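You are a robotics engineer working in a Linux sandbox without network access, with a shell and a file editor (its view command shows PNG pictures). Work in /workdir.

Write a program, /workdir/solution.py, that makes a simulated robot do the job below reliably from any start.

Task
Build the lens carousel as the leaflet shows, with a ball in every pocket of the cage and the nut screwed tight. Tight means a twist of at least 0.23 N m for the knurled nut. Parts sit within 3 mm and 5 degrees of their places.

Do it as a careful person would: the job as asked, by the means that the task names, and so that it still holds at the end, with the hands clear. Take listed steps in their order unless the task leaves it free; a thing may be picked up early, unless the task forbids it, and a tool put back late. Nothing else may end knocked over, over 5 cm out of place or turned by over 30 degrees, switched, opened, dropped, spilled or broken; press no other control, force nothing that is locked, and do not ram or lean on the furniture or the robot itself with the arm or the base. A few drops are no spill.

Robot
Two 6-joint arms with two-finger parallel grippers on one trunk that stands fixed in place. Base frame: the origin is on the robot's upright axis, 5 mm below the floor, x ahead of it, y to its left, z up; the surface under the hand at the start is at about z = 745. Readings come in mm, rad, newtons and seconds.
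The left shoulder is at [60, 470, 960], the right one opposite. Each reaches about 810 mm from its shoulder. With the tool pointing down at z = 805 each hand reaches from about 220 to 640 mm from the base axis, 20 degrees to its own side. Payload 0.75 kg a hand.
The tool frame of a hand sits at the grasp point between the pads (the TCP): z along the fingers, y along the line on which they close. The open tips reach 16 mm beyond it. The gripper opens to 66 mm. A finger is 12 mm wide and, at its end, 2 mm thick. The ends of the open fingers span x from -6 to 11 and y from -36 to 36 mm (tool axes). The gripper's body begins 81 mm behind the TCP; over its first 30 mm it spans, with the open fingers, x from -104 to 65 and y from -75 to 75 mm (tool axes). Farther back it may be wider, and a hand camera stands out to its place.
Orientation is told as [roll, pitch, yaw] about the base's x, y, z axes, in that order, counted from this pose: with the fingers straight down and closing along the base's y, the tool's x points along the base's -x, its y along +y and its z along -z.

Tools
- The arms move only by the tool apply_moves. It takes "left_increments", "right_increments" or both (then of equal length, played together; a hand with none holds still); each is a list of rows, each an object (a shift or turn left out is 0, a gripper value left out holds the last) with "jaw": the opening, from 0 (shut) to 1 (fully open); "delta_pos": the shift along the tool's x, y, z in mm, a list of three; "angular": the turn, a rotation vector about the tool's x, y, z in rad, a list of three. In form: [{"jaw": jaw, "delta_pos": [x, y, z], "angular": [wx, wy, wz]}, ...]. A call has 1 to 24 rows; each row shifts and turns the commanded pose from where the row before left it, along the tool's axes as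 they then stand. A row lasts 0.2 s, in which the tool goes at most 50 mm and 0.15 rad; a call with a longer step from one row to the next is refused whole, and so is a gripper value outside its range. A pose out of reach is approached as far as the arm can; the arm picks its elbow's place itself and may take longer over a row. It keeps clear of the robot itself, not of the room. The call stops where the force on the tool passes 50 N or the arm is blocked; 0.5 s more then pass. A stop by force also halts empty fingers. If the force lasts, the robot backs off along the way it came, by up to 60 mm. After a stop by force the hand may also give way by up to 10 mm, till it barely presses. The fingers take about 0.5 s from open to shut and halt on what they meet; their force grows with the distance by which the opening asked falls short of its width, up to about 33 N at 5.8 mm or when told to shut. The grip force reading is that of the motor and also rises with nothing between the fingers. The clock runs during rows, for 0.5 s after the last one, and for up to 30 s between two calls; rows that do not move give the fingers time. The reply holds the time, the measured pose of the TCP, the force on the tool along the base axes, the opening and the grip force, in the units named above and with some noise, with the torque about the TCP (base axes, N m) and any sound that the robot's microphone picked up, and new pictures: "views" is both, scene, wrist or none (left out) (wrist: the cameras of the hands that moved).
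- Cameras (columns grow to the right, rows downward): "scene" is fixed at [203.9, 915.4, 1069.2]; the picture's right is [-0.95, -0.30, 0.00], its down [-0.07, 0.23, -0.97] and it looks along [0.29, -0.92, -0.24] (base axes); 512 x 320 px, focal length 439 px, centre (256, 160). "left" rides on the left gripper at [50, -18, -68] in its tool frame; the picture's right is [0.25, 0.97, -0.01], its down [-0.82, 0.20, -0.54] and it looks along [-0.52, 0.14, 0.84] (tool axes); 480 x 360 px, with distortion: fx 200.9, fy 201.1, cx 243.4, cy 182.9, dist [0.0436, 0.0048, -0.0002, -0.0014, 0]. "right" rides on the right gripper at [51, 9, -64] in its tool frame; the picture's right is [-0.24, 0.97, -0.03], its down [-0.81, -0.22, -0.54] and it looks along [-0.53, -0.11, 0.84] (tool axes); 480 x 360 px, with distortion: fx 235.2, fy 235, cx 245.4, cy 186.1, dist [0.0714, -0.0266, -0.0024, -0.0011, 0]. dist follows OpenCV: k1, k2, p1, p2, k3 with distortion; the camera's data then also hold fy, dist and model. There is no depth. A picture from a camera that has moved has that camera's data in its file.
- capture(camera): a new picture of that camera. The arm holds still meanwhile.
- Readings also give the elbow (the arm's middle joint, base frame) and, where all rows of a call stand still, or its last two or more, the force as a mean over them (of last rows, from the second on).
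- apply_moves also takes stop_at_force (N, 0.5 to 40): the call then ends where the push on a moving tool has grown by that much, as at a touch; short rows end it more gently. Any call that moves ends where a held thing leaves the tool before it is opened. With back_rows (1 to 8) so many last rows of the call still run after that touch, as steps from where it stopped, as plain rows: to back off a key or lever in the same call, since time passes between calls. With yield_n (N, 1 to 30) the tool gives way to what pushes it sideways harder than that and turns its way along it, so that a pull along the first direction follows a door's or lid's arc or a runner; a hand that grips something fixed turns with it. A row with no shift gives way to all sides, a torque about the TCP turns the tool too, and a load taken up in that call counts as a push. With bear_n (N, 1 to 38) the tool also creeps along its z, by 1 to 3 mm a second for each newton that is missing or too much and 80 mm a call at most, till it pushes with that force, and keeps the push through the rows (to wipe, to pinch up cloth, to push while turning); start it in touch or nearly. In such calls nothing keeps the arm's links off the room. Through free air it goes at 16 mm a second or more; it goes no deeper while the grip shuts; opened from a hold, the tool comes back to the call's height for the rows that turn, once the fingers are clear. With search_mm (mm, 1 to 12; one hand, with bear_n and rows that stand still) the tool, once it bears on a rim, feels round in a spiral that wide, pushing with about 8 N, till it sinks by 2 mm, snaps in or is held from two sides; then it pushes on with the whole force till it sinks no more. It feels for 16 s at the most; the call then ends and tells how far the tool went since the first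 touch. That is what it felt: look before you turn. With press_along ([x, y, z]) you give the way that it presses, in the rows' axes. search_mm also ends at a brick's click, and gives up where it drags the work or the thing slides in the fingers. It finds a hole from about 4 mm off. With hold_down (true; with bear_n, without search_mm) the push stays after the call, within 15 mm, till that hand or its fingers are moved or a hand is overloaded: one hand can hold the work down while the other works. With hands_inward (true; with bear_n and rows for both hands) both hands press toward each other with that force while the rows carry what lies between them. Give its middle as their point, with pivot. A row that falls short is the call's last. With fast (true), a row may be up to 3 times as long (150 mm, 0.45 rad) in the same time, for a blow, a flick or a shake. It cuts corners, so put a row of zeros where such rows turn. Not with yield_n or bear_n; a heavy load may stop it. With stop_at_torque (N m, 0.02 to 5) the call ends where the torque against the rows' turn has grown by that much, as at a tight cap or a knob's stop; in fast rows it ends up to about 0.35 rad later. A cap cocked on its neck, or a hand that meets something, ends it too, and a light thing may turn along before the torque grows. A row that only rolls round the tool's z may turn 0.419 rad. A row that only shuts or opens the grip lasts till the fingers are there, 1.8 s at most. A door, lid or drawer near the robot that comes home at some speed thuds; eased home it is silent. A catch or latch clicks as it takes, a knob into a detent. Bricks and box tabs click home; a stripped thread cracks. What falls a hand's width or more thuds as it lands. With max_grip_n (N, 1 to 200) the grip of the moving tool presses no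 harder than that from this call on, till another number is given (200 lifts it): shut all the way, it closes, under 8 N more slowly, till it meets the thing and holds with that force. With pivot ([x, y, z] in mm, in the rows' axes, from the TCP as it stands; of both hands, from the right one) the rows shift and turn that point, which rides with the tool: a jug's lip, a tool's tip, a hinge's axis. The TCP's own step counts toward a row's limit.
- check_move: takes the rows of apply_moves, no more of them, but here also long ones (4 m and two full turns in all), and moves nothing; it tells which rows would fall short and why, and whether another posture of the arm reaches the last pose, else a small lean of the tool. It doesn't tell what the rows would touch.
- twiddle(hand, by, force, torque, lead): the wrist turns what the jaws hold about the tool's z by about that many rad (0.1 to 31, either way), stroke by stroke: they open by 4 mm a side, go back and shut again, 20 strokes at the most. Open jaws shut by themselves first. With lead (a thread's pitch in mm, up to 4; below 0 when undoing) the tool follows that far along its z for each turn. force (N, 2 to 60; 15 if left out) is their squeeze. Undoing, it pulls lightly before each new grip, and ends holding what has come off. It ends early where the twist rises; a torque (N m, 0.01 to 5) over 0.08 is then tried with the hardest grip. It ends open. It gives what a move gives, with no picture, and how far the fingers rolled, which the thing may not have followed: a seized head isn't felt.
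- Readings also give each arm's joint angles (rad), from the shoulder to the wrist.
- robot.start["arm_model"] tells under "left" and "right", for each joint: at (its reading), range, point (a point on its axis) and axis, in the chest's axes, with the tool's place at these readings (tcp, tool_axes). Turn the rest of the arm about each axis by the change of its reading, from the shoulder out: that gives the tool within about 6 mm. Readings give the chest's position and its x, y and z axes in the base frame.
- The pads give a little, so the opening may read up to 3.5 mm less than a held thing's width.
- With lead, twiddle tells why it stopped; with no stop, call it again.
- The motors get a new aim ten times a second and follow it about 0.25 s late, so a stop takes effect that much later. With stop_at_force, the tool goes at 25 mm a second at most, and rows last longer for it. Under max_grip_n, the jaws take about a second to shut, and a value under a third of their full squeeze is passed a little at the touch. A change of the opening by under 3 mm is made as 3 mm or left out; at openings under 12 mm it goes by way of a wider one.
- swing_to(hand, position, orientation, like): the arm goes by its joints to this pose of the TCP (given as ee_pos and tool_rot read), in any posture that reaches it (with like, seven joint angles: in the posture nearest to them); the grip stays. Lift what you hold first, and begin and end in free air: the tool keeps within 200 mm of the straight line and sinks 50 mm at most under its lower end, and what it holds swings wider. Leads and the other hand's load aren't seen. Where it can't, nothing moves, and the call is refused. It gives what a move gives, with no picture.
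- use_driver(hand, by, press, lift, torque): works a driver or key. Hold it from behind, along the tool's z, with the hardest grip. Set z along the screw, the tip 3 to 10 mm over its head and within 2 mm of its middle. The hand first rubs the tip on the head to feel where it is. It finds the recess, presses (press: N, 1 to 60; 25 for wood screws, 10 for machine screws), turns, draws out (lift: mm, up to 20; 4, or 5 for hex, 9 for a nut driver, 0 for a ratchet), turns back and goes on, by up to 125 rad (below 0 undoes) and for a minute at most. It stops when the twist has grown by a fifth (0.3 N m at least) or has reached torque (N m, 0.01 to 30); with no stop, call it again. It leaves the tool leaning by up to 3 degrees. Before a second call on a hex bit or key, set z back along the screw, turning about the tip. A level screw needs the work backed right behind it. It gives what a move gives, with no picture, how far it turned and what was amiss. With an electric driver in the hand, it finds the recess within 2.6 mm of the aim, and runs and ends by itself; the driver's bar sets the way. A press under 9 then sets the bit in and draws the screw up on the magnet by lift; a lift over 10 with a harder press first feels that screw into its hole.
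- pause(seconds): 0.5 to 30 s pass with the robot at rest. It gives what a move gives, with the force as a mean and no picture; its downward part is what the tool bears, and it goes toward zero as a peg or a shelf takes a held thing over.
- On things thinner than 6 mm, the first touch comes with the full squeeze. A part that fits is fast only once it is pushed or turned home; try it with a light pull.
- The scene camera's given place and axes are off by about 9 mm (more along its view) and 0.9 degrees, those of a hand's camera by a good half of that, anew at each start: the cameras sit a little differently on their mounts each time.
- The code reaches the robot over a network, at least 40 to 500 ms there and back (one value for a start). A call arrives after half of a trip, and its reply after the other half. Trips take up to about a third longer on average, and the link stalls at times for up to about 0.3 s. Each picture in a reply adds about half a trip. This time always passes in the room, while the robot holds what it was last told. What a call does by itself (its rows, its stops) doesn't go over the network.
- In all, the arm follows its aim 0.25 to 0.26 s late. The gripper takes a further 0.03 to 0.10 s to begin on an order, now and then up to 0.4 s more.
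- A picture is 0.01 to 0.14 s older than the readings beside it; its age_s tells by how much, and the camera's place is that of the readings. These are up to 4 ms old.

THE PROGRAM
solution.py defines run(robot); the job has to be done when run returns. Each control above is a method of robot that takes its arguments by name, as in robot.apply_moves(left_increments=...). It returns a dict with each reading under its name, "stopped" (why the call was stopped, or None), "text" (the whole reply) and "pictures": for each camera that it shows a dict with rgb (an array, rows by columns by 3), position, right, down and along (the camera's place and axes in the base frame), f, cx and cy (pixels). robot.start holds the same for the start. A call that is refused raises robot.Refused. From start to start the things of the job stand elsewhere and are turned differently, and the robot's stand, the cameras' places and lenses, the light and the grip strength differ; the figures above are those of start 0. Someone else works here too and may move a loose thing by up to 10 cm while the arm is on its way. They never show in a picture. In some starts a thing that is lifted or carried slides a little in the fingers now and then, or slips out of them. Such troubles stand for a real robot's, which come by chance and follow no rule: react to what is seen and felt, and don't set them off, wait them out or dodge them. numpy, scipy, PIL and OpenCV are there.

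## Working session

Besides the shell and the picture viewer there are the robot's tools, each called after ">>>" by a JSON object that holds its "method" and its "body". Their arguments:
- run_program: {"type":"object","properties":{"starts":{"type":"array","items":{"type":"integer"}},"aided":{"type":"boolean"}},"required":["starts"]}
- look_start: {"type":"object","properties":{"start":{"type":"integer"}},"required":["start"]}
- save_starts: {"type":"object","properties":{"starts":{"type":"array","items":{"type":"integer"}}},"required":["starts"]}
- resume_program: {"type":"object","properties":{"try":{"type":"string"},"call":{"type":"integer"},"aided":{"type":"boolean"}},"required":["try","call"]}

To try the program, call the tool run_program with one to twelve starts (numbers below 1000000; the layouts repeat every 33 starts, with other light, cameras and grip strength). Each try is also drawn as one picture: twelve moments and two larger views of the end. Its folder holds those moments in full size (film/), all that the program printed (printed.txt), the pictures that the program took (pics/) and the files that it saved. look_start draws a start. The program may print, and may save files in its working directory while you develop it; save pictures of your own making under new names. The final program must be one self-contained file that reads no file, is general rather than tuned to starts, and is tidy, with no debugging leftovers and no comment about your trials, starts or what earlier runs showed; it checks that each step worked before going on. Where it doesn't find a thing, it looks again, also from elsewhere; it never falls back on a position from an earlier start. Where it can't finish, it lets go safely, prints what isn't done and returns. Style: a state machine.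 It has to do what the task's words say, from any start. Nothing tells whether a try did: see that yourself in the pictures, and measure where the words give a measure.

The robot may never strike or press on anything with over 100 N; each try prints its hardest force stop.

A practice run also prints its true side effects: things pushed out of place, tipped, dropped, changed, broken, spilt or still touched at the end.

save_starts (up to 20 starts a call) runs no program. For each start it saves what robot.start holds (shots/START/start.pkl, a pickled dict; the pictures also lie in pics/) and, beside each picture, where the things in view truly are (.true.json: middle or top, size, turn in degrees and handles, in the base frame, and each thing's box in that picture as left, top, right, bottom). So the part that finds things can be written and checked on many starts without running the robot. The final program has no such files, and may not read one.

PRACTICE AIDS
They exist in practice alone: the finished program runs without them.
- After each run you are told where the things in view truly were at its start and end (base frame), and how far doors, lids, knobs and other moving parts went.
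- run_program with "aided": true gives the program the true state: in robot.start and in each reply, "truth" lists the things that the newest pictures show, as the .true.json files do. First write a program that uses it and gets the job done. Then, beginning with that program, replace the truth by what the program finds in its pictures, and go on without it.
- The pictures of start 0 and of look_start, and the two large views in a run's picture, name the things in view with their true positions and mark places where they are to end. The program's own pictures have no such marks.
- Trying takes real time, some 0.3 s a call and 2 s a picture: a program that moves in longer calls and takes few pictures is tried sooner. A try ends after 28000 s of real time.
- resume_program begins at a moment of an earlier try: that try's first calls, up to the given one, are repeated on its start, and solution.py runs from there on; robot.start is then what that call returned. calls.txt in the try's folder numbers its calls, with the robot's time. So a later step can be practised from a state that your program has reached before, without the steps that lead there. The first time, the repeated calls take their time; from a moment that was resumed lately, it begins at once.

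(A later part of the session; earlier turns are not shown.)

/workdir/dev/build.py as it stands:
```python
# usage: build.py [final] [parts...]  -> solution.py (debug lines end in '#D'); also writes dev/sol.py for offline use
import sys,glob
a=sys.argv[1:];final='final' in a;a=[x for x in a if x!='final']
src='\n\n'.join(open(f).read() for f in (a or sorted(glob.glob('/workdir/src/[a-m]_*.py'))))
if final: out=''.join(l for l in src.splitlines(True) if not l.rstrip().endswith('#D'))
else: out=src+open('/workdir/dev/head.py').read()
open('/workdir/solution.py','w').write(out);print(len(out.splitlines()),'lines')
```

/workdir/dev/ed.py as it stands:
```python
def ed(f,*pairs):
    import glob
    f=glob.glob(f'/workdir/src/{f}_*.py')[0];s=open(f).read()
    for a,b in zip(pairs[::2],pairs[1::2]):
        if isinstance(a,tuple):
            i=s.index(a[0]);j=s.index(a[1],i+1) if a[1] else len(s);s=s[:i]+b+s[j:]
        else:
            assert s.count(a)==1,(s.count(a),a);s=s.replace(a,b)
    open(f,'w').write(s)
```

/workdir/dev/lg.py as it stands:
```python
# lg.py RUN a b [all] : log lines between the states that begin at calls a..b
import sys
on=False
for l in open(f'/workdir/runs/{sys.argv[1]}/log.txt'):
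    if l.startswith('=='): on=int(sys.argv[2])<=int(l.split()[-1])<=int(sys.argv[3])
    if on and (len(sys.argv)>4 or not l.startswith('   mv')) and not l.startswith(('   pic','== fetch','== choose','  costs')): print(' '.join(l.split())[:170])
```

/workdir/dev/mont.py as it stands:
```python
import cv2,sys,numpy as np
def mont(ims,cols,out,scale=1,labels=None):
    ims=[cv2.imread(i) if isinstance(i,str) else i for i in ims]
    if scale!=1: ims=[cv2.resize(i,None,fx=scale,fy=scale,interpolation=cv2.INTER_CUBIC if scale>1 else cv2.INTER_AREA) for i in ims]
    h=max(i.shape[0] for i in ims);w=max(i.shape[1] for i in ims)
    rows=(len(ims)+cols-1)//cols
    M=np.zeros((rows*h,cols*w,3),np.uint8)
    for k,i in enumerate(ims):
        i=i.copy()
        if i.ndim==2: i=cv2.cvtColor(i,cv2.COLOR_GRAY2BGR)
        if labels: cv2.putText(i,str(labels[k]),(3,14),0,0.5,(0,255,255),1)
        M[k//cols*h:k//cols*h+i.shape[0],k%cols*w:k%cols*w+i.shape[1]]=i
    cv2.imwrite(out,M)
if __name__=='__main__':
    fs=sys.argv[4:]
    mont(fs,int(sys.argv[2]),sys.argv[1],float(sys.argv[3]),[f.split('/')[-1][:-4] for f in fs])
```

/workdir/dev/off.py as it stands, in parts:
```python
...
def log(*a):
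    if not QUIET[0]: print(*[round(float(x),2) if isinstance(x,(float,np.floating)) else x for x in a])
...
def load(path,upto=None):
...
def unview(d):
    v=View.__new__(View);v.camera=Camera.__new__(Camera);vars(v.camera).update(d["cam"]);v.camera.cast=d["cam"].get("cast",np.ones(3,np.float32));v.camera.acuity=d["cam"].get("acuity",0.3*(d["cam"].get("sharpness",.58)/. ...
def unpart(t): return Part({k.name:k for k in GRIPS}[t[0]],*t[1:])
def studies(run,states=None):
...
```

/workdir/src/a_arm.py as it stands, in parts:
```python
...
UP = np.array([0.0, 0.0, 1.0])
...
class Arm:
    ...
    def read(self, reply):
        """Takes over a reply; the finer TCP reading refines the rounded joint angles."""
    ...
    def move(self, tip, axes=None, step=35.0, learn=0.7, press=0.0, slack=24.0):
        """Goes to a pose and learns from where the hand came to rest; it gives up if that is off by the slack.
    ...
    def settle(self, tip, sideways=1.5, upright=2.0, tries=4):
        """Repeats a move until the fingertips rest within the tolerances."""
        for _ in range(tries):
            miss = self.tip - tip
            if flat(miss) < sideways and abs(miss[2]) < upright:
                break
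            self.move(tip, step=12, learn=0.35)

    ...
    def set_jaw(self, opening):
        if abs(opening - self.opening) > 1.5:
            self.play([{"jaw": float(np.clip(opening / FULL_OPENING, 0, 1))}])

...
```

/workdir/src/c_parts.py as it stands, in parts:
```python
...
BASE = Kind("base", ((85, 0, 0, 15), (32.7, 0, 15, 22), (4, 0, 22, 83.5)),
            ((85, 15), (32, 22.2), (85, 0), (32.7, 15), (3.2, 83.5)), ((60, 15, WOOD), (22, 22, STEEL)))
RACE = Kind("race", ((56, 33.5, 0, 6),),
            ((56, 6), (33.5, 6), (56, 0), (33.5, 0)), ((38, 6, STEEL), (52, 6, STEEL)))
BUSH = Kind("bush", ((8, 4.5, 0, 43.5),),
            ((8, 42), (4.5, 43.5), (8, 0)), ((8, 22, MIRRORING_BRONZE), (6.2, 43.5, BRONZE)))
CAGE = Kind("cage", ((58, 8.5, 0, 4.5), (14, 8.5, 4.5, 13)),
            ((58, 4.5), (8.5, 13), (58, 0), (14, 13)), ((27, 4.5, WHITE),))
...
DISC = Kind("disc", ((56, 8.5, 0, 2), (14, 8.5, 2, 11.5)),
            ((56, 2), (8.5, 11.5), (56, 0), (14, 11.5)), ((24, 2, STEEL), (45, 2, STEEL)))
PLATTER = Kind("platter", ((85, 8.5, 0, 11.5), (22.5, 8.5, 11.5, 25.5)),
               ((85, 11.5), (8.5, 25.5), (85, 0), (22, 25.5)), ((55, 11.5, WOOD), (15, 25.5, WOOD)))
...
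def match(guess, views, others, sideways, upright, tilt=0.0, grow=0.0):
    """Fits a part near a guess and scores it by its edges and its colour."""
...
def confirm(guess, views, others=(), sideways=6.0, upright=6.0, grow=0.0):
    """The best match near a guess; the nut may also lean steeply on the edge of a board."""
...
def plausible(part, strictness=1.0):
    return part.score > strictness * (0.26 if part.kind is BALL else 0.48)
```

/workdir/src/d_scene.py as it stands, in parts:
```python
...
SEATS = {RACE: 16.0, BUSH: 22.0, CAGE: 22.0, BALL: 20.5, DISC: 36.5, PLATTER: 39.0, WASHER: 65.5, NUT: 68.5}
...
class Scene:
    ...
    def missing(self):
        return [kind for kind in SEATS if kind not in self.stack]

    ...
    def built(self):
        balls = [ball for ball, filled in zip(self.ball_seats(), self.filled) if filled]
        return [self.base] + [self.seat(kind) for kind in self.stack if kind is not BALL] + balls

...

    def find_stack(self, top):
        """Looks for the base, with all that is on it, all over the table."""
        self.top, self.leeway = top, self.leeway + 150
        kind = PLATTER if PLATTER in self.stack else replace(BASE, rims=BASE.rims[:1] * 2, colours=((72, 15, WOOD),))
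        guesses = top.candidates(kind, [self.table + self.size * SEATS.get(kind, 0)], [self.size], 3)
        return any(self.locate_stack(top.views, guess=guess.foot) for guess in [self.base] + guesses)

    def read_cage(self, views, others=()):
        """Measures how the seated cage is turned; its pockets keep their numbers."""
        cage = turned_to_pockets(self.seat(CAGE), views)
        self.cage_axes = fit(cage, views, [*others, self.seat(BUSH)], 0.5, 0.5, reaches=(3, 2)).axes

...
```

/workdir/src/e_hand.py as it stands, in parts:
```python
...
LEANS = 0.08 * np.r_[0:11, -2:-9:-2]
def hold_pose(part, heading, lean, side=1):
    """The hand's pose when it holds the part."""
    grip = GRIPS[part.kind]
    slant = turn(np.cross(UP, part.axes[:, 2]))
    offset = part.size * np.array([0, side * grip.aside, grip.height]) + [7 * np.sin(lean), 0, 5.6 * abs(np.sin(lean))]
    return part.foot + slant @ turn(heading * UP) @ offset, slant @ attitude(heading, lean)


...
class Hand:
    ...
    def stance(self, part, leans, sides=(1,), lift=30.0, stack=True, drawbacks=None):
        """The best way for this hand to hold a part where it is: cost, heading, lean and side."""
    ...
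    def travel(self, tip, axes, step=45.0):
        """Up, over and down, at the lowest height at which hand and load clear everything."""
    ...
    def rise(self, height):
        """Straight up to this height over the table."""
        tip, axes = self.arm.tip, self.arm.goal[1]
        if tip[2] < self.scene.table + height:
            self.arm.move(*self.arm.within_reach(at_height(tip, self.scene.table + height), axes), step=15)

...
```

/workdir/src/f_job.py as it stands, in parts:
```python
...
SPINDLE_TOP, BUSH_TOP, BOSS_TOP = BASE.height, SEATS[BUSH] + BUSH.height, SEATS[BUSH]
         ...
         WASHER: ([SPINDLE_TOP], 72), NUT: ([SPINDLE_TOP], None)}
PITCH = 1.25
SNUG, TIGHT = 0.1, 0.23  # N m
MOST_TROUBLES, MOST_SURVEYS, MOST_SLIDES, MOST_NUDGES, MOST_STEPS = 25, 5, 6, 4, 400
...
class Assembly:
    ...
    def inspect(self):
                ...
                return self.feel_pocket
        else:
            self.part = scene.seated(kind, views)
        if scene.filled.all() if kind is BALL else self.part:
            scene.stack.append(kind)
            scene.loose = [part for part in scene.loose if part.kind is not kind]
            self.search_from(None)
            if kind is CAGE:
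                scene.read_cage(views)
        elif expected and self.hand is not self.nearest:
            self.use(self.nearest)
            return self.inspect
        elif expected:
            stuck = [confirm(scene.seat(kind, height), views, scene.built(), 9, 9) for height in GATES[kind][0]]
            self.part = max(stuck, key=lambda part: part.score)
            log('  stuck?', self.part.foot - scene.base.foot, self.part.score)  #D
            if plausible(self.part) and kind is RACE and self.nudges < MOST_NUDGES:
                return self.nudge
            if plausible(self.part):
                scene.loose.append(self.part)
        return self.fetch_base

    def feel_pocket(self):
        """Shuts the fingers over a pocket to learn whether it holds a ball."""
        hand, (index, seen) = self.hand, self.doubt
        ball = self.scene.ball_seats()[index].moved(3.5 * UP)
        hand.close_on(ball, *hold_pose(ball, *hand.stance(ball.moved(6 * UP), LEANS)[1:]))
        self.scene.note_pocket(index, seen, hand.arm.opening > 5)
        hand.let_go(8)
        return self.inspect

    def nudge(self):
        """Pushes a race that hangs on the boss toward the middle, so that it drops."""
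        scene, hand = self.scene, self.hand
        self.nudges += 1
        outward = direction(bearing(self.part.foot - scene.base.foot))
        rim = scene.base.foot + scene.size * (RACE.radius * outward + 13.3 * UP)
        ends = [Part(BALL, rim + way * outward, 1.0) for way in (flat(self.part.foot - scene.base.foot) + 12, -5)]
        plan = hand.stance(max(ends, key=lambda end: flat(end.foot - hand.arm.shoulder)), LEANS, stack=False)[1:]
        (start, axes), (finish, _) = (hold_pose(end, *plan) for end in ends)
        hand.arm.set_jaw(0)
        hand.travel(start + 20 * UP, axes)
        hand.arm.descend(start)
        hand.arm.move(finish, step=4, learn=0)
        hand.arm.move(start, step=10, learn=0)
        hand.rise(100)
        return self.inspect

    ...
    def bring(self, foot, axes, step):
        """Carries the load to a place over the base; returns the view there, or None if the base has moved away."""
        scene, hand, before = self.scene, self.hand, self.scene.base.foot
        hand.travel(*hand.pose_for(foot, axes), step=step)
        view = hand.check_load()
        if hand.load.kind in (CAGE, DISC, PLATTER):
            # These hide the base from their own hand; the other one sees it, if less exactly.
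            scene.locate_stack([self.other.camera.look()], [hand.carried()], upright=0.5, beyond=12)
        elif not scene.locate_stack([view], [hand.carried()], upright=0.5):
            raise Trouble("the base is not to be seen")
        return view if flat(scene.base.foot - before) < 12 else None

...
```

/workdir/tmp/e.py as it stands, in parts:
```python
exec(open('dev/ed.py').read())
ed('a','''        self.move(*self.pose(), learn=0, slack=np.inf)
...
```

```bash
cd /workdir && python - <<'E'
exec(open('dev/ed.py').read())
ed('f','''                scene.read_cage(views)
        elif expected and self.hand''','''                scene.read_cage(views)
            if kind in ON_BUSH and self.part.foot[2] > scene.seat(kind).foot[2] + 3:
                return self.press_home
        elif expected and self.hand''',
('''        elif expected:
            stuck''','''    def feel_pocket'''),'''        elif expected:
            self.part = scene.hanging(kind, views)
            return self.free if plausible(self.part) else self.fetch_base
        return self.fetch_base

    def free(self):
        """Decides what to do about a part that hangs above its seat; at last it is taken off again."""
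        kind = self.part.kind
        wedged = kind in ON_BUSH and self.part.foot[2] < self.scene.seat(kind, BUSH_TOP - 4).foot[2]
        if self.nudges < MOST_NUDGES and (wedged or kind is RACE):
            self.nudges += 1
            return self.press_home if wedged else self.nudge
        self.nudges = 0
        self.scene.loose.append(self.part)
        return self.fetch_base

    def press_home(self):
        """Pushes a part that is wedged on the bush down with the open fingertips."""
        hand, seat = self.hand, self.scene.seat(self.part.kind)
        tip, axes = hold_pose(seat, *hand.stance(seat, LEANS, lift=70, stack=False)[1:])
        hand.arm.set_jaw(62 * self.scene.size)
        hand.travel(tip + (self.part.foot[2] - seat.foot[2] + 20) * UP, axes)
        hand.arm.settle(hand.arm.goal[0], 2.5, 4)
        hand.arm.move(tip - 2 * UP, step=6, learn=0, press=6, slack=60)
        hand.rise(100)
        return self.inspect

''','''        self.nudges += 1
        outward''','''        outward''','''        if hand.load.kind in (CAGE, DISC, PLATTER):''','''        if hand.load.kind in ON_BUSH:''',
'PITCH = 1.25','ON_BUSH = CAGE, DISC, PLATTER\nPITCH = 1.25')
ed('d','''    def find_stack(self, top):''','''    def hanging(self, kind, views):
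        """The best match for a part that has got stuck on its way down to its seat."""
        heights = [SEATS[BUSH]] if kind is RACE else np.arange(BASE.height, SEATS[kind], -13)
        parts = [confirm(self.seat(kind, height), views, self.built(), 9, 9) for height in heights]
        log('  stuck?', [((p.foot - self.seat(kind).foot).round(), round(p.score, 2)) for p in parts])  #D
        return max(parts, key=lambda part: part.score)

    def find_stack(self, top):''')
E
cat > tmp/t1.py <<'E'
exec(open('/workdir/dev/off.py').read())
for st in studies('029_start105',['inspect']):
    s=st.scene
    if s.missing[0] is CAGE and all(p.kind is not CAGE for p in s.loose):
        p=s.hanging(CAGE,st.views);print(st.views[0].side,np.degrees(p.tilt))
E
OMP_NUM_THREADS=1 python tmp/t1.py | sed 's/np.float32//g;s/array//g'; python dev/lg.py 029_start101 39 200 a | grep -v "^mv.*6[56]\.[0-9]$" | cut -c1-160 | head -70
```

```text
  stuck? [(([-5.,  9., 60.]), np.float64(0.1)), (([ 6., -9., 43.]), np.float64(0.02)), (([-5., -6., 21.]), np.float64(0.25)), (([-1., -3.,  7.]), np.float64(0.75)), (([-1., -3.,  7.]), np.float64(0.75))]
right 4.223856545091812
  stuck? [(([-8., -1., 50.]), np.float64(0.12)), (([-9., -0., 40.]), np.float64(0.13)), (([-8., -2., 25.]), np.float64(0.27)), (([-5., -3., 14.]), np.float64(0.49)), (([-5., -3., 13.]), np.float64(0.49))]
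left 2.3343019902860056
  stuck? [(([-9.,  5., 52.]), np.float64(0.13)), (([-4.,  5., 40.]), np.float64(0.14)), (([-6.,  2., 24.]), np.float64(0.28)), (([-4.,  2., 13.]), np.float64(0.5)), (([-0., -1.,  5.]), np.float64(0.74))]
left 4.709129836959181
  stuck? [(([-9.,  7., 62.]), np.float64(0.11)), (([-7.,  4., 37.]), np.float64(0.15)), (([-5.,  4., 26.]), np.float64(0.21)), (([-1., -0.,  6.]), np.float64(0.72)), (([-0., -0.,  5.]), np.float64(0.75))]
left 4.39178677865898
== inspect left race 65.0 39
stack [485.1 100.5 732.5] moved [0. 0. 0.1] 0.8 [(482, 102, 731, 0, -79)]
seat? race [ 1. -0.2 -3.6] 0.93 0.28 0.0 [(471, -108, 749, 0, -93)]
== sight_base right race 97.6 44
stack [485.9 101. 732.7] moved [0.9 0.5 0.3] 0.77 [(482, 102, 731, 0, -79)]
== take right race 114.2 48
close race [ 472.6 -109.5 750.5] d [-0.5 -0.4 1.2] 0.96 0.79 lead 0.78 [(471, -108, 749, 0, -93)]
plan 1.41 [ 31.8 72. 100. ]
mv r [462. -62.8 800.7] e [-3.5 -0.4 -1.2] trim [-1.5 1.4 3.5] F [2.5, 3.1, -2.3] 41.9
mv r [462. -62.8 777.4] e [1.2 0.8 1.8] trim [1. 1.6 4.3] F [-1.6, -3.1, 2.5] 41.9
mv r [462. -62.8 765.4] e [0.8 0.9 0.8] trim [0.1 1.1 3. ] F [-1.8, -2.5, 1.4] 41.9
mv r [462. -62.8 755.4] e [ 0.1 -0.1 1.2] trim [-0.1 0.7 2.8] F [-1.3, -2.7, 2.6] 41.9
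grip race -0.6 e [-0.1 0. 1.1]
stop right stopped in row 3 (right hand): the held thing left the tool; the commanded pose is now the measured one
!! TROUBLE stopped in row 3 (right hand): the held thing left the tool; the commanded pose is now the measured one
== recover right race 131.4 59
mv r [461.6 -63.9 832.7] e [ 0. -1.8 0.2] trim [-0.2 0.8 2.8] F [-0.9, 0.3, -3.9] 11.9
== inspect right race 134.2 61
stack [485.9 100.7 732.7] moved [-0. -0.3 -0. ] 0.77 [(482, 102, 731, 0, -79)]
seat? race [ 0.4 0. -2.4] 0.75 0.32 0.0 [(472, -117, 749, 0, -94)]
== inspect left race 106.3 67
stack [485.1 100.6 732.2] moved [-0.9 -0.1 -0.5] 0.78 [(482, 102, 731, 0, -79)]
seat? race [ 0.6 -0.2 -2.8] 0.44 0.35 0.0 [(472, -117, 749, 0, -94)]
stuck? [ 0.4 -0.2 13.9] 0.02
== search left race 153.8 71
search [ 471.6 -110.9 741.2] [([474.0, -119.0, 751.0], 0.79)] [(472, -117, 749, 0, -94)]
== take right race 163.9 76
close race [ 473.5 -118.9 750.5] d [-0. 0.2 -0.3] 0.76 0.85 lead 0.79 [(472, -117, 749, 0, -94)]
plan 1.41 [170.4 72. 100. ]
mv r [ 425.6 -120.6 800.2] e [-1.1 1.7 1.5] trim [0.5 1.6 3.9] F [4.1, 2.7, -2.3] 41.9
mv r [ 425.6 -120.6 776.7] e [0.3 1.2 0.9] trim [1.3 0.4 2.8] F [-2.8, -1.9, 1.4] 41.9
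mv r [ 425.6 -120.6 764.7] e [0.6 0.4 1.2] trim [ 1.1 -0.4 2.2] F [0.6, 0.1, 1.6] 41.9
mv r [ 425.6 -120.6 754.8] e [0.8 0.9 0.7] trim [ 0.9 -0.6 1.8] F [-2.9, -2.4, 2.5] 41.9
grip race -0.6 e [2.1 1. 0.5]
stop right stopped in row 3 (right hand): the held thing left the tool; the commanded pose is now the measured one
!! TROUBLE stopped in row 3 (right hand): the held thing left the tool; the commanded pose is now the measured one
== recover right race 181.9 87
mv r [ 423.9 -120.3 832.2] e [-1.1 -1.3 -0.5] trim [ 0.6 -0.9 1.8] F [-0.1, 0.6, -2.9] 11.9
== inspect right race 184.7 89
stack [485.9 100.7 732.5] moved [0.9 0.1 0.3] 0.77 [(482, 102, 731, 0, -79)]
seat? race [ 0.7 0.3 -2.5] 0.39 0.32 0.0 [(477, -117, 749, 0, -95)]
== inspect left race 157.4 95
stack [484.9 100.6 732.2] moved [-1. -0.1 -0.3] 0.78 [(482, 102, 731, 0, -79)]
seat? race [ 0.3 0.1 -1.8] 0.81 0.35 0.01 [(477, -117, 749, 0, -95)]
stuck? [ 0.4 -0.3 13.9] 0.03
== search left race 205.3 99
search [ 471.7 -120.1 741.2] [([478.0, -119.0, 751.0], 0.79)] [(477, -117, 749, 0, -95)]
== take right race 215.5 104
close race [ 477.9 -118.8 750.3] d [-0.1 0.2 -0.3] 1.05 0.83 lead 0.79 [(477, -117, 749, 0, -95)]
plan 1.4 [169.9 72. 100. ]
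mv r [ 429.9 -120.4 800.2] e [ 0.1 2.9 -2.1] trim [0.7 3.4 2.7] F [4.3, 1.9, -2.5] 41.9
mv r [ 429.9 -120.4 776.1] e [ 0.2 -0.2 1.9] trim [0.6 1.4 4.1] F [1.0, 0.5, 0.8] 41.9
mv r [ 429.9 -120.4 764.1] e [0.4 0. 0.9] trim [0.5 1.5 2.8] F [-2.5, -2.3, 2.7] 41.9
mv r [ 429.9 -120.4 754.3] e [0.3 0.2 0.6] trim [0.3 1.5 2.4] F [-2.9, -1.8, 2.1] 41.9
grip race -0.6 e [1.9 1.2 0.9]
stop right stopped in row 3 (right hand): the held thing left the tool; the commanded pose is now the measured one
!! TROUBLE stopped in row 3 (right hand): the held thing left the tool; the commanded pose is now the measured one
== recover right race 234.4 115
mv r [ 428.7 -120.2 832.2] e [-0.7 0.3 -0.6] trim [0.2 1.4 2.4] F [-0.4, 1.3, -2.8] 11.9
== inspect right race 237.6 117
stack [485.8 100.7 732.7] moved [0.9 0.1 0.5] 0.77 [(482, 102, 731, 0, -79)]
seat? race [ 0.8 0.3 -2.4] 0.24 0.32 0.0 [(484, -119, 749, 0, -98)]
== inspect left race 209.0 123
stack [485. 100.4 732.3] moved [-0.8 -0.3 -0.5] 0.77 [(482, 102, 731, 0, -79)]
seat? race [ 0.2 -0.1 -2.6] 0.79 0.33 0.01 [(484, -119, 749, 0, -98)]
stuck? [ 0.1 -0.1 14.4] 0.03
== search left race 257.6 127
search [ 476.8 -119.4 741.3] [([485.0, -121.0, 751.0], 0.78)] [(484, -119, 749, 0, -98)]
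== take right race 267.9 132
close race [ 485.4 -120.8 750.6] d [-0. -0.1 -0.1] 0.87 0.83 lead 0.78 [(484, -119, 749, 0, -98)]Traceback (most recent call last):
  File "/workdir/tmp/t1.py", line 4, in <module>
    if s.missing[0] is CAGE and all(p.kind is not CAGE for p in s.loose):
       ~~~~~~~~~^^^
IndexError: list index out of range
```

```bash
cd /workdir && cat > dev/slips.py <<'E'
import glob,re,collections,sys
D=collections.defaultdict(list)
for f in sorted(glob.glob(f'/workdir/runs/{sys.argv[1]}_start*/log.txt')):
    cur=None
    for l in open(f):
        m=re.match(r'== take (\w+) (\w+)',l)
        if m: kind=m[2];cur=None
        m=re.match(r'  plan \S+ \[(.*)\]',l)
        if m: lean=float(m[1].split()[1])
        if l.startswith('  grip') and l.split()[1]==locals().get('kind'): cur=[lean,0,f.split('/')[-2][1:3]+'/'+f.split('start')[1][:-8]];D[kind].append(cur)
        if l.startswith('== inspect'): cur=None
        if cur and l.startswith('!!') and ('left the tool' in l or 'not in the fingers' in l): cur[1]=1
for k,v in D.items():
    print(k,' '.join(f"{a}-{b}: {sum(x[1] for x in v if a<=x[0]<b)}/{sum(a<=x[0]<b for x in v)}" for a,b in ((-99,0),(0,10),(10,30),(30,45),(45,60),(60,99))),[(x[2],int(x[0])) for x in v if x[1]])
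E
python dev/slips.py '02[2-9]'
```

```text
race -99-0: 0/0 0-10: 0/9 10-30: 1/5 30-45: 4/22 45-60: 4/26 60-99: 6/16 [('22/36', 16), ('22/51', 64), ('22/51', 72), ('23/49', 40), ('23/54', 40), ('23/56', 56), ('27/83', 32), ('27/83', 32), ('27/97', 56), ('28/84', 48), ('29/101', 72), ('29/101', 72), ('29/101', 72), ('29/101', 72), ('29/86', 48)]
bush -99-0: 0/0 0-10: 0/10 10-30: 0/8 30-45: 0/24 45-60: 0/13 60-99: 0/6 []
cage -99-0: 0/0 0-10: 0/9 10-30: 0/8 30-45: 1/26 45-60: 0/8 60-99: 0/11 [('23/61', 40)]
ball -99-0: 0/4 0-10: 7/517 10-30: 3/43 30-45: 0/10 45-60: 0/2 60-99: 0/1 [('22/47', 16), ('22/47', 8), ('22/47', 8), ('22/51', 0), ('22/51', 8), ('22/51', 0), ('22/51', 16), ('22/51', 0), ('23/60', 16), ('29/100', 0)]
disc -99-0: 0/0 0-10: 0/6 10-30: 0/10 30-45: 1/20 45-60: 2/26 60-99: 0/1 [('23/54', 40), ('28/79', 56), ('28/84', 56)]
platter -99-0: 0/0 0-10: 3/52 10-30: 0/9 30-45: 0/2 45-60: 0/0 60-99: 0/0 [('23/61', 8), ('28/74', 0), ('28/79', 8)]
washer -99-0: 0/0 0-10: 0/9 10-30: 0/9 30-45: 0/22 45-60: 0/9 60-99: 0/10 []
nut -99-0: 0/4 0-10: 1/14 10-30: 0/8 30-45: 1/21 45-60: 0/10 60-99: 0/4 [('22/44', 8), ('28/75', 40)]
```

```bash
cd /workdir && ls && ls src dev && python dev/build.py final && python dev/lint.py; wc solution.py; python dev/build.py
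```

```text
dev
pics
runs
shots
solution.py
src
start0
tmp
dev:
arm0.py
ba.py
base0.py
build.py
dump.py
dump1.py
ed.py
fing.py
grab.py
head.py
kin.py
lg.py
lint.py
mont.py
off.py
replay.py
seq.py
slips.py
sum.py
tr.py
v0.py
watch.sh

src:
a_arm.py
b_cam.py
c_parts.py
d_scene.py
e_hand.py
f_job.py
x_body.py
x_k.py
x_survey.py
1869 lines
undefined set()
 1869 11223 94064 solution.py
1921 lines
```

```bash
cd /workdir && cat src/f_job.py
```

```text
# ---------------------------------------------------------------- the job

# Where the left hand takes its survey pictures: x, y, z, heading and lean. The right one mirrors them.
SURVEY = np.array([(270, 130, 980, -0.3, 0.0), (350, 30, 950, -0.8, 0.1), (440, 140, 930, -0.4, 0.1),
                   (260, 240, 920, -0.5, 0.0), (400, 280, 990, 0.3, 0.0), (470, 330, 925, -0.5, 0.15),
                   (270, 380, 950, 0.1, 0.0), (450, 480, 930, 0.4, 0.0), (300, 520, 960, -0.3, 0.0)])
SPINDLE_TOP, BUSH_TOP, BOSS_TOP = BASE.height, SEATS[BUSH] + BUSH.height, SEATS[BUSH]
# The rims that each part has to pass on its way down, and the height at which it is let go.
GATES = {RACE: ([BOSS_TOP], None), BUSH: ([SPINDLE_TOP], 25), CAGE: ([SPINDLE_TOP, BUSH_TOP], 24.5),
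         DISC: ([SPINDLE_TOP, BUSH_TOP], 39), PLATTER: ([SPINDLE_TOP, BUSH_TOP], 41),
         WASHER: ([SPINDLE_TOP], 72), NUT: ([SPINDLE_TOP], None)}
ON_BUSH = CAGE, DISC, PLATTER
PITCH = 1.25
SNUG, TIGHT = 0.1, 0.23  # N m
MOST_TROUBLES, MOST_SURVEYS, MOST_SLIDES, MOST_NUDGES, MOST_STEPS = 25, 5, 6, 4, 400
FAILED_MEASUREMENTS = (ArithmeticError, LookupError, ValueError, cv2.error)  # as when a view shows too little


class Assembly:
    """The state machine: each state does one step and returns the state that follows."""

    def __init__(self, robot):
        self.robot = robot
        self.hands = [Hand(robot, "right"), Hand(robot, "left")]
        self.hand, self.scene = self.hands[0], None
        self.part = self.plan = None  # the part in work and how it is held
        self.hint = None  # where the part that is wanted next was last known to be
        self.searched, self.taken = [], []  # the spots where it has been sought, and the parts as they were picked up
        self.doubt = None  # a pocket that has to be felt
        self.surveys = self.slides = self.nudges = self.troubles = 0
        self.last_trouble = None
        self.snug = self.tight = False

    def run(self):
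        state, steps = self.survey, 0
        while state and self.troubles < MOST_TROUBLES and steps < MOST_STEPS:
            log('==', state.__name__, self.hand.arm.side, self.scene and self.scene.missing[:1] and self.scene.missing[0].name, self.hand.arm.reply['time'], len(_CALLS))  #D
            state, steps = self.attempt(state), steps + 1
        if self.scene:
            self.attempt(self.recover)
            for hand in self.hands:
                self.attempt(hand.park)
        self.report()

    def attempt(self, state):
        try:
            return state()
        except (Trouble, self.robot.Refused, *FAILED_MEASUREMENTS) as trouble:
            log('!! TROUBLE', trouble, '' if isinstance(trouble, Trouble) else 'BUG ' + __import__('traceback').format_exc())  #D
            self.troubles, self.last_trouble = self.troubles + 1, trouble
            if not self.scene:
                return self.survey
            return self.release if state == self.recover else self.recover

    def report(self):
        undone = [f"the {kind.name} is not in place" for kind in (self.scene.missing if self.scene else SEATS)]
        undone += ["the nut is not tight"] * (not self.tight)
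        print("Not done: " + "; ".join(undone) if undone else "The carousel is built and the nut is tight.")
        if undone and self.last_trouble:
            print(f"The last trouble was: {self.last_trouble}")

    @property
    def other(self):
        return self.hands[self.hand is self.hands[0]]

    @property
    def nearest(self):
        """The hand that stands nearest to the base."""
        return min(self.hands, key=lambda hand: flat(self.scene.base.foot - hand.arm.shoulder))

    def use(self, hand):
        self.hands[hand is self.hands[0]].park()
        self.hand = hand

    def survey(self):
        """Looks over the whole table with both hands, each time from a little elsewhere."""
        shifted = SURVEY + np.random.default_rng(self.surveys).uniform(-1, 1, SURVEY.shape) * [20, 25, 10, 0.2, 0]
        self.surveys += 1
        if self.surveys > MOST_SURVEYS:
            return None
        views = []
        if not self.scene:
            self.hands[1].arm.move(SURVEY[-1, :3], attitude(0.0))
        for hand in self.hands:
            if self.scene:
                self.use(hand)
            hand.arm.set_jaw(FULL_OPENING)
            for x, y, z, heading, lean in shifted[::-hand.arm.sign]:
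                go = hand.travel if self.scene else hand.arm.move
                go(np.array([x, y * hand.arm.sign, z]), attitude(heading * hand.arm.sign, lean))
                views.append(hand.camera.look())
            if self.surveys == 1:
                hand.camera.fit_mount(views[-len(SURVEY):])
        for view in views:
            view.update()
        if not self.scene:
            spots = calibrate([hand.arm for hand in self.hands], views)
            for hand in self.hands:
                hand.camera.fit_cast(views, leaflet_points(spots, TABLE_HEIGHTS.mean()))
            self.scene = self.hands[0].scene = self.hands[1].scene = Scene(TopView(views, *TABLE_AREA, 1.6), spots)
            log('  base', self.scene.base.foot, self.scene.size * 170, truth('base'))  #D
        elif not self.scene.find_stack(TopView(views, *TABLE_AREA, 1.6)):
            return self.survey
        self.scene.find_loose(self.scene.top)
        self.search_from(self.hint)
        self.use(self.nearest)
        return self.inspect

    def awkwardness(self, spots, allowance=0.0):
        """How much the hands would have to lean to work at these spots; the nut needs one upright."""
        excess = np.array([flat(spots - hand.arm.shoulder - hand.arm.error[6:]) for hand in self.hands])
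        excess -= WRIST_REACH + allowance
        return (np.clip(excess / 216 - 0.25, 0, None) ** 2).sum(0) + 0.02 * np.clip(excess.min(0) + 40, 0, None)

    def fetch_base(self):
        """Slides the base over bare table if it stands too far from the hands."""
        scene, base = self.scene, self.scene.base
        shifts = lattice(*[np.arange(-160, 161, 5.0)] * 2, [0])
        room = sample(scene.room, scene.top.pixels(base.foot + np.linspace(0, 1, 20)[:, None, None] * shifts))
        shifts = shifts[room.min(0) >= min(BASE.radius * scene.size + 9, room[0, 0] - 1)]
        costs = self.awkwardness(base.foot + shifts) + 0.0003 * flat(shifts)
        if costs.min() > self.awkwardness(base.foot, 12) - 0.04 or self.slides == MOST_SLIDES:
            return self.choose if scene.missing else self.screw
        if self.hand is not self.nearest:
            self.use(self.nearest)
            return self.inspect
        self.slides += 1
        hand, arm, shift = self.hand, self.hand.arm, shifts[costs.argmin()]
        log('  shift', shift, [flat(base.foot + shift - h.arm.shoulder).round() for h in self.hands])  #D
        handle = [part for part in scene.built() if part.kind in (BASE, BUSH, DISC, PLATTER)][-1]
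        tip, axes = hold_pose(handle, *hand.stance(handle, LEANS, lift=70, stack=False)[1:])
        hand.close_on(handle, tip, axes)
        hand.check_grip(handle)
        arm.move(*arm.within_reach(tip + shift, axes), step=10, learn=0, slack=60)
        if flat(arm.tip - arm.goal[0]) > 12:
            arm.move(at_height(1.7 * arm.goal[0] - 0.7 * arm.tip, tip[2]), step=10, learn=0, slack=60)
            arm.relax()
        scene.base = base.moved(at_height(arm.tip - tip, 0))
        hand.let_go(14)
        return self.inspect

    def inspect(self):
        """Looks closely at the carousel: where it stands and whether the next part is seated on it."""
        scene, before, views = self.scene, self.scene.base.foot, self.hand.study_stack()
        if NUT in scene.stack:
            scene.stack.remove(NUT)
        kind = scene.missing[0]
        expected = kind is not BALL and all(part.kind is not kind for part in scene.loose)
        if not scene.locate_stack(views, [scene.seat(kind)] * expected):
            return self.survey
        if flat(scene.base.foot - before) > 25:
            return self.inspect
        if kind is BALL:
            self.doubt = scene.doubtful_pocket(views)
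            if self.doubt:
                return self.feel_pocket
        else:
            self.part = scene.seated(kind, views)
        if scene.filled.all() if kind is BALL else self.part:
            scene.stack.append(kind)
            scene.loose = [part for part in scene.loose if part.kind is not kind]
            self.search_from(None)
            if kind is CAGE:
                scene.read_cage(views)
            if kind in ON_BUSH and self.part.foot[2] > scene.seat(kind).foot[2] + 3:
                return self.press_home
        elif expected and self.hand is not self.nearest:
            self.use(self.nearest)
            return self.inspect
        elif expected:
            self.part = scene.hanging(kind, views)
            return self.free if plausible(self.part) else self.fetch_base
        return self.fetch_base

    def free(self):
        """Decides what to do about a part that hangs above its seat; at last it is taken off again."""
        kind = self.part.kind
        wedged = kind in ON_BUSH and self.part.foot[2] < self.scene.seat(kind, BUSH_TOP - 4).foot[2]
        if self.nudges < MOST_NUDGES and (wedged or kind is RACE):
            self.nudges += 1
            return self.press_home if wedged else self.nudge
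        self.nudges = 0
        self.scene.loose.append(self.part)
        return self.fetch_base

    def press_home(self):
        """Pushes a part that is wedged on the bush down with the open fingertips."""
        hand, seat = self.hand, self.scene.seat(self.part.kind)
        tip, axes = hold_pose(seat, *hand.stance(seat, LEANS, lift=70, stack=False)[1:])
        hand.arm.set_jaw(62 * self.scene.size)
        hand.travel(tip + (self.part.foot[2] - seat.foot[2] + 20) * UP, axes)
        hand.arm.settle(hand.arm.goal[0], 2.5, 4)
        hand.arm.move(tip - 2 * UP, step=6, learn=0, press=6, slack=60)
        hand.rise(100)
        return self.inspect

    def feel_pocket(self):
        """Shuts the fingers over a pocket to learn whether it holds a ball."""
        hand, (index, seen) = self.hand, self.doubt
        ball = self.scene.ball_seats()[index].moved(3.5 * UP)
        hand.close_on(ball, *hold_pose(ball, *hand.stance(ball.moved(6 * UP), LEANS)[1:]))
        self.scene.note_pocket(index, seen, hand.arm.opening > 5)
        hand.let_go(8)
        return self.inspect

    def nudge(self):
        """Pushes a race that hangs on the boss toward the middle, so that it drops."""
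        scene, hand = self.scene, self.hand
        outward = direction(bearing(self.part.foot - scene.base.foot))
        rim = scene.base.foot + scene.size * (RACE.radius * outward + 13.3 * UP)
        ends = [Part(BALL, rim + way * outward, 1.0) for way in (flat(self.part.foot - scene.base.foot) + 12, -5)]
        plan = hand.stance(max(ends, key=lambda end: flat(end.foot - hand.arm.shoulder)), LEANS, stack=False)[1:]
        (start, axes), (finish, _) = (hold_pose(end, *plan) for end in ends)
        hand.arm.set_jaw(0)
        hand.travel(start + 20 * UP, axes)
        hand.arm.descend(start)
        hand.arm.move(finish, step=4, learn=0)
        hand.arm.move(start, step=10, learn=0)
        hand.rise(100)
        return self.inspect

    def route(self, hand, part, drawbacks=None):
        """How a hand best takes a part so that it can also set it down: cost, heading, lean and side."""
        scene = self.scene
        if part.kind is BALL:
            take = hand.stance(part, LEANS, drawbacks=drawbacks)
            return (take[0] + self.best_pocket(hand)[0], *take[1:])
        best = np.inf, 0, 0, 1
        for lean, side in lattice(LEANS, (1, -1) if part.kind is RACE else (1,)):
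            if 2 * lean ** 2 < best[0]:
                take = hand.stance(part, [lean], [side], drawbacks=drawbacks)
                give = hand.stance(scene.seat(part.kind), [lean], [side], 110 - SEATS[part.kind], stack=False)
                best = min(best, (take[0] + give[0], *take[1:]))
        return best

    def best_pocket(self, hand):
        """The empty pocket that is farthest from the hand: cost, heading, lean and side, and the seat."""
        seats = [seat for seat, filled in zip(self.scene.ball_seats(), self.scene.filled) if not filled]
        seat = max(seats, key=lambda seat: flat(seat.foot - hand.arm.shoulder))
        return (*hand.stance(seat.moved(9 * UP), LEANS), seat)

    def choose(self):
        """Picks the next part and the hand for it."""
        kind = self.scene.missing[0]
        leads = [part for part in self.scene.loose if part.kind is kind]
        if not leads:
            return self.search
        self.part = min(leads, key=self.scene.tries)
        costs = [self.route(hand, self.part)[0] - 0.03 * (hand is self.hand) for hand in self.hands]
        log('  costs', costs)  #D
        if min(costs) == np.inf or self.scene.tries(self.part) >= MOST_TRIES:
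            self.scene.loose.remove(self.part)
            self.scene.tried.append(self.part)
            return self.choose
        if self.hands[np.argmin(costs)] is not self.hand:
            self.use(self.hands[np.argmin(costs)])
            return self.sight_base
        return self.take

    def sight_base(self):
        """Measures the base anew with the hand that is to set the part on it."""
        before = self.scene.base.foot
        found = self.scene.locate_stack(self.hand.study_stack())
        return self.take if found and flat(self.scene.base.foot - before) < 12 else self.inspect

    def search(self):
        """Looks closely for the next part at the likeliest spot that has not been searched yet."""
        scene, kind = self.scene, self.scene.missing[0]
        company = [part.foot for part in scene.loose + self.taken if (part.kind in (BALL, PLATTER)) == (kind is BALL)]
        hint = np.mean(company or [scene.base.foot], 0) if self.hint is None else self.hint
        spots = at_height(hint, scene.table + 9) + lattice(np.arange(-550, 551, 110), np.arange(-1120, 1121, 140), [0])
        for spot in sorted(spots, key=lambda spot: flat(spot - hint)):
            spans = [flat(spot - hand.arm.shoulder) - 100 * (hand is self.hand) for hand in self.hands]
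            if (scene.on_table(spot) > 0 and min(spans) < 700 and flat(spot - hint) < 150 + 200 * self.surveys
                    and all(flat(spot - other) > 50 for other in self.searched)):
                self.searched.append(spot)
                self.use(self.hands[np.argmin(spans)])
                scene.loose += scene.find_near(kind, self.hand.study(spot, 175), spot)
                log('  search', spot, [(p.foot.round().tolist(), round(p.score, 2)) for p in scene.loose if p.kind is kind], truth('l ball' if kind is BALL else kind.name)[-3:])  #D
                return self.choose
        return self.survey

    def search_from(self, hint):
        """Has the next search begin anew, at a given place or among the other parts."""
        self.hint, self.searched = hint, []

    def take(self):
        """Looks closely at the next part and picks it up."""
        scene, hand, lead = self.scene, self.hand, self.part
        swing = (0.0, 0.5, -0.5)[scene.tries(lead)]
        scene.tried.append(lead)
        views = hand.study(lead.world(lead.kind.height / 2 * UP), 115 + 0.6 * lead.kind.radius, swing)
        part = confirm(lead, views, scene.near(lead), 7.5, 6)
        log('  close', part.kind.name, part.foot, 'd', part.foot - lead.foot, np.degrees(part.tilt), part.score, 'lead', lead.score, sorted(truth('l ball' if part.kind is BALL else part.kind.name), key=lambda t: flat(t[:3] - part.foot))[:1])  #D
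        scene.loose.remove(lead)
        if not plausible(part, 0.8 if swing and part.kind is not BALL else 1.0) or scene.pocketed(part):
            if plausible(lead, 1.5 if lead.kind is BALL else 1.1) and not self.searched:
                self.search_from(lead.foot)
            return self.choose
        scene.loose.insert(0, part)
        cost, *self.plan = self.route(hand, part, hand.drawbacks(part, views, swing))
        log('  plan', cost, np.array(self.plan) * 100)  #D
        if cost == np.inf:
            raise Trouble(f"the {part.kind.name} is out of reach")
        self.search_from(part.foot)
        hand.pick(part, *hold_pose(part, *self.plan))
        self.taken.append(part)
        return self.drop_in if part.kind is BALL else self.thread_on

    def bring(self, foot, axes, step):
        """Carries the load to a place over the base; returns the view there, or None if the base has moved away."""
        scene, hand, before = self.scene, self.hand, self.scene.base.foot
        hand.travel(*hand.pose_for(foot, axes), step=step)
        view = hand.check_load()
        if hand.load.kind in ON_BUSH:
            # These hide the base from their own hand; the other one sees it, if less exactly.
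            scene.locate_stack([self.other.camera.look()], [hand.carried()], upright=0.5, beyond=12)
        elif not scene.locate_stack([view], [hand.carried()], upright=0.5):
            raise Trouble("the base is not to be seen")
        return view if flat(scene.base.foot - before) < 12 else None

    def drop_in(self):
        """Sets the ball into an empty pocket."""
        scene, hand = self.scene, self.hand
        _, heading, lean, _, seat = self.best_pocket(hand)
        view = self.bring(seat.foot + 32 * UP, attitude(heading, lean), 16)
        if not view:
            return self.drop_in
        scene.read_cage([view], [hand.carried()])
        index = np.argmin([flat(other.foot - seat.foot) + 999 * filled
                           for other, filled in zip(scene.ball_seats(), scene.filled)])
        tip = hand.pose_for(scene.ball_seats()[index].foot)[0]
        tip[2] = scene.table + scene.size * (SEATS[CAGE] + CAGE.tubes[0][3]) + 2 + 5.6 * abs(np.sin(lean))
        hand.arm.settle(tip + 8 * UP)
        if hand.arm.descend(tip) > 5:
            raise Trouble("the ball does not go into its pocket")
        hand.check_grip(hand.load)
        hand.let_go(5)
        scene.note_pocket(index, 1.0, True)
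        self.search_from(None)
        return self.inspect

    def thread_on(self):
        """Brings the part over the spindle and feels it down to its seat."""
        scene, hand, kind = self.scene, self.hand, self.hand.load.kind
        (_, lean, side), (gates, release) = self.plan, GATES[kind]
        for _ in range(3):
            heading = hand.stance(scene.seat(kind), [lean], [side], 110 - SEATS[kind], stack=False)[1]
            if self.bring(scene.seat(kind, SPINDLE_TOP + 20).foot, attitude(heading, lean), 25):
                hand.arm.move(*hand.pose_for(scene.seat(kind, SPINDLE_TOP + 12).foot, attitude(heading, lean)))
                if all(self.pass_gate(scene.seat(kind, height).foot) for height in gates):
                    break
        else:
            raise Trouble(f"the {kind.name} does not go on")
        if release:
            hand.lower(scene.seat(kind, release).foot[2])
            log('  lowered', hand.carried().foot - scene.seat(kind).foot)  #D
        self.search_from(scene.base.foot)
        if kind is RACE:
            hand.load = None
            hand.arm.set_jaw(hand.arm.opening + 5)
            hand.arm.move(hand.arm.tip + 2 * UP, learn=0)
        hand.let_go(12 if kind is RACE else 7)
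        return self.inspect

    def pass_gate(self, gate):
        """Gets the load's bore over a rim of the carousel."""
        hand, arm, kind = self.hand, self.hand.arm, self.hand.load.kind
        if kind is NUT:
            # It sinks so little that the spindle's height has to be known by touch.
            beside = min(gate + np.outer([7, -7], arm.goal[1][:, 1]), key=lambda point: flat(point - arm.shoulder))
            arm.settle(hand.pose_for(beside + 5 * UP)[0])
            arm.move(*hand.pose_for(beside), step=5, learn=0, press=8)
            log('  touch', hand.carried().foot - gate)  #D
            gate = at_height(gate, hand.carried().foot[2])
            arm.move(*hand.pose_for(at_height(beside, gate[2] + 8)), learn=0)
        arm.settle(hand.pose_for(gate + 5 * UP)[0], 1.0, 2.5)
        if kind is RACE:
            # The inner finger lands on the boss, so the race can only be rubbed into its lead-in.
            hand.feel_past(gate, 1.5, 4)
            arm.move(*hand.pose_for(gate), learn=0, press=flat(gate - arm.shoulder) / 55)
            return True
        return hand.feel_past(gate, 2.2 if kind.wide else 1.5)

    def reach_nut(self):
        """Lowers the upright hand round the nut on the spindle."""
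        hand, arm = self.hand, self.hand.arm
        tip, axes = hold_pose(self.part, bearing(self.part.foot - arm.shoulder), 0)
        arm.set_jaw(jaw_opening(self.part))
        hand.travel(tip + 25 * UP, axes)
        arm.settle(tip + 16 * UP, 2.5, 4)
        arm.move(tip, step=10, learn=SIDEWAYS_ONLY)

    def grip_nut(self):
        """Takes the nut anew with the wrist rolled back, ready for a stroke."""
        arm = self.hand.arm
        if arm.bend.any():
            arm.relax()
        arm.set_jaw(jaw_opening(self.part))
        arm.roll_back()
        tip, axes = hold_pose(self.part, bearing(-arm.pose()[1][:, 0]), 0)
        arm.goal = tip + TIP[0] * axes[:, 0], axes
        arm.settle(arm.goal[0], 1.2, 2.0)
        arm.set_jaw(0)
        self.hand.check_grip(self.part)

    def stroke(self):
        """Turns the nut by nearly a full turn; True if it gets snug on the way."""
        arm = self.hand.arm
        self.grip_nut()
        arm.move(arm.tip, learn=0, press=3)
        try:
            arm.roll(5.7, 0.24, stop_at_torque=2 * SNUG)
            snug = arm.reading("ft_torque")[2] > SNUG and arm.feel("ft_torque", 3) > SNUG
        except Trouble:
            snug = True
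        log('  roll', arm.q[5], arm.reading("ft_torque")[2], arm.tip, arm.reading("force"))  #D
        tip, axes = arm.pose()
        height = max(self.part.foot[2] - 0.9 * PITCH, self.scene.seat(NUT).foot[2])
        self.part = replace(self.part, foot=at_height(tip - TIP[0] * axes[:, 0], height))
        return snug

    def screw(self):
        """Runs the nut down, stroke by stroke, until it is snug."""
        if self.hand is not self.nearest:
            self.use(self.nearest)
            return self.inspect
        arm = self.hand.arm
        self.reach_nut()
        if self.snug and self.part.foot[2] < self.scene.seat(NUT).foot[2] + 5:
            return self.tighten
        if self.snug:
            # It binds high on the thread, so it is undone a little before the next strokes.
            self.snug = False
            arm.set_jaw(0)
            arm.roll(-2.4)
            raise Trouble("the nut binds on the thread")
        self.snug = any(self.stroke() for _ in range(12))
        arm.set_jaw(jaw_opening(self.part))
        arm.note_roll()
        self.hand.rise(100)
        return self.inspect

    def tighten(self):
        """Turns the nut tight while pressing on it, so that the base does not turn along."""
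        arm, self.snug = self.hand.arm, False
        for push, margin in ((18, 0.12), (26, 0.05)):
            self.grip_nut()
            rest, tip = arm.feel("force", 3), arm.tip
            for press in range(8, 70, 6):
                arm.move(tip, learn=0, press=press)
                if arm.feel("force", 1) - rest > push:
                    break
            for _ in range(25):
                arm.roll(0.025)
                twist = arm.feel("ft_torque", 1)
                log('  tighten', arm.q[5] * 100, twist, arm.tip, arm.reading('force'))  #D
                if twist > TIGHT + margin and arm.feel("ft_torque", 5) > TIGHT + margin:
                    self.tight = True
                    return None
        raise Trouble("the nut does not get tight")

    def recover(self):
        """Frees the hand: what it still holds goes back to where it lay."""
        hand = self.hand
        if not hand.load or not hand.holds(hand.load):
            return self.release()
        if hand.load.kind in HEAVY:
            hand.lifting_reach -= 25
        hand.put_back()
        return self.inspect

    def release(self):
        """Lets go where the hand is and draws it clear."""
        hand = self.hand
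        if hand.load:
            self.search_from(hand.carried().foot)
        if hand.arm.bend.any():
            hand.arm.relax()
        hand.let_go(10)
        return self.inspect


def run(robot):
    Assembly(robot).run()
```

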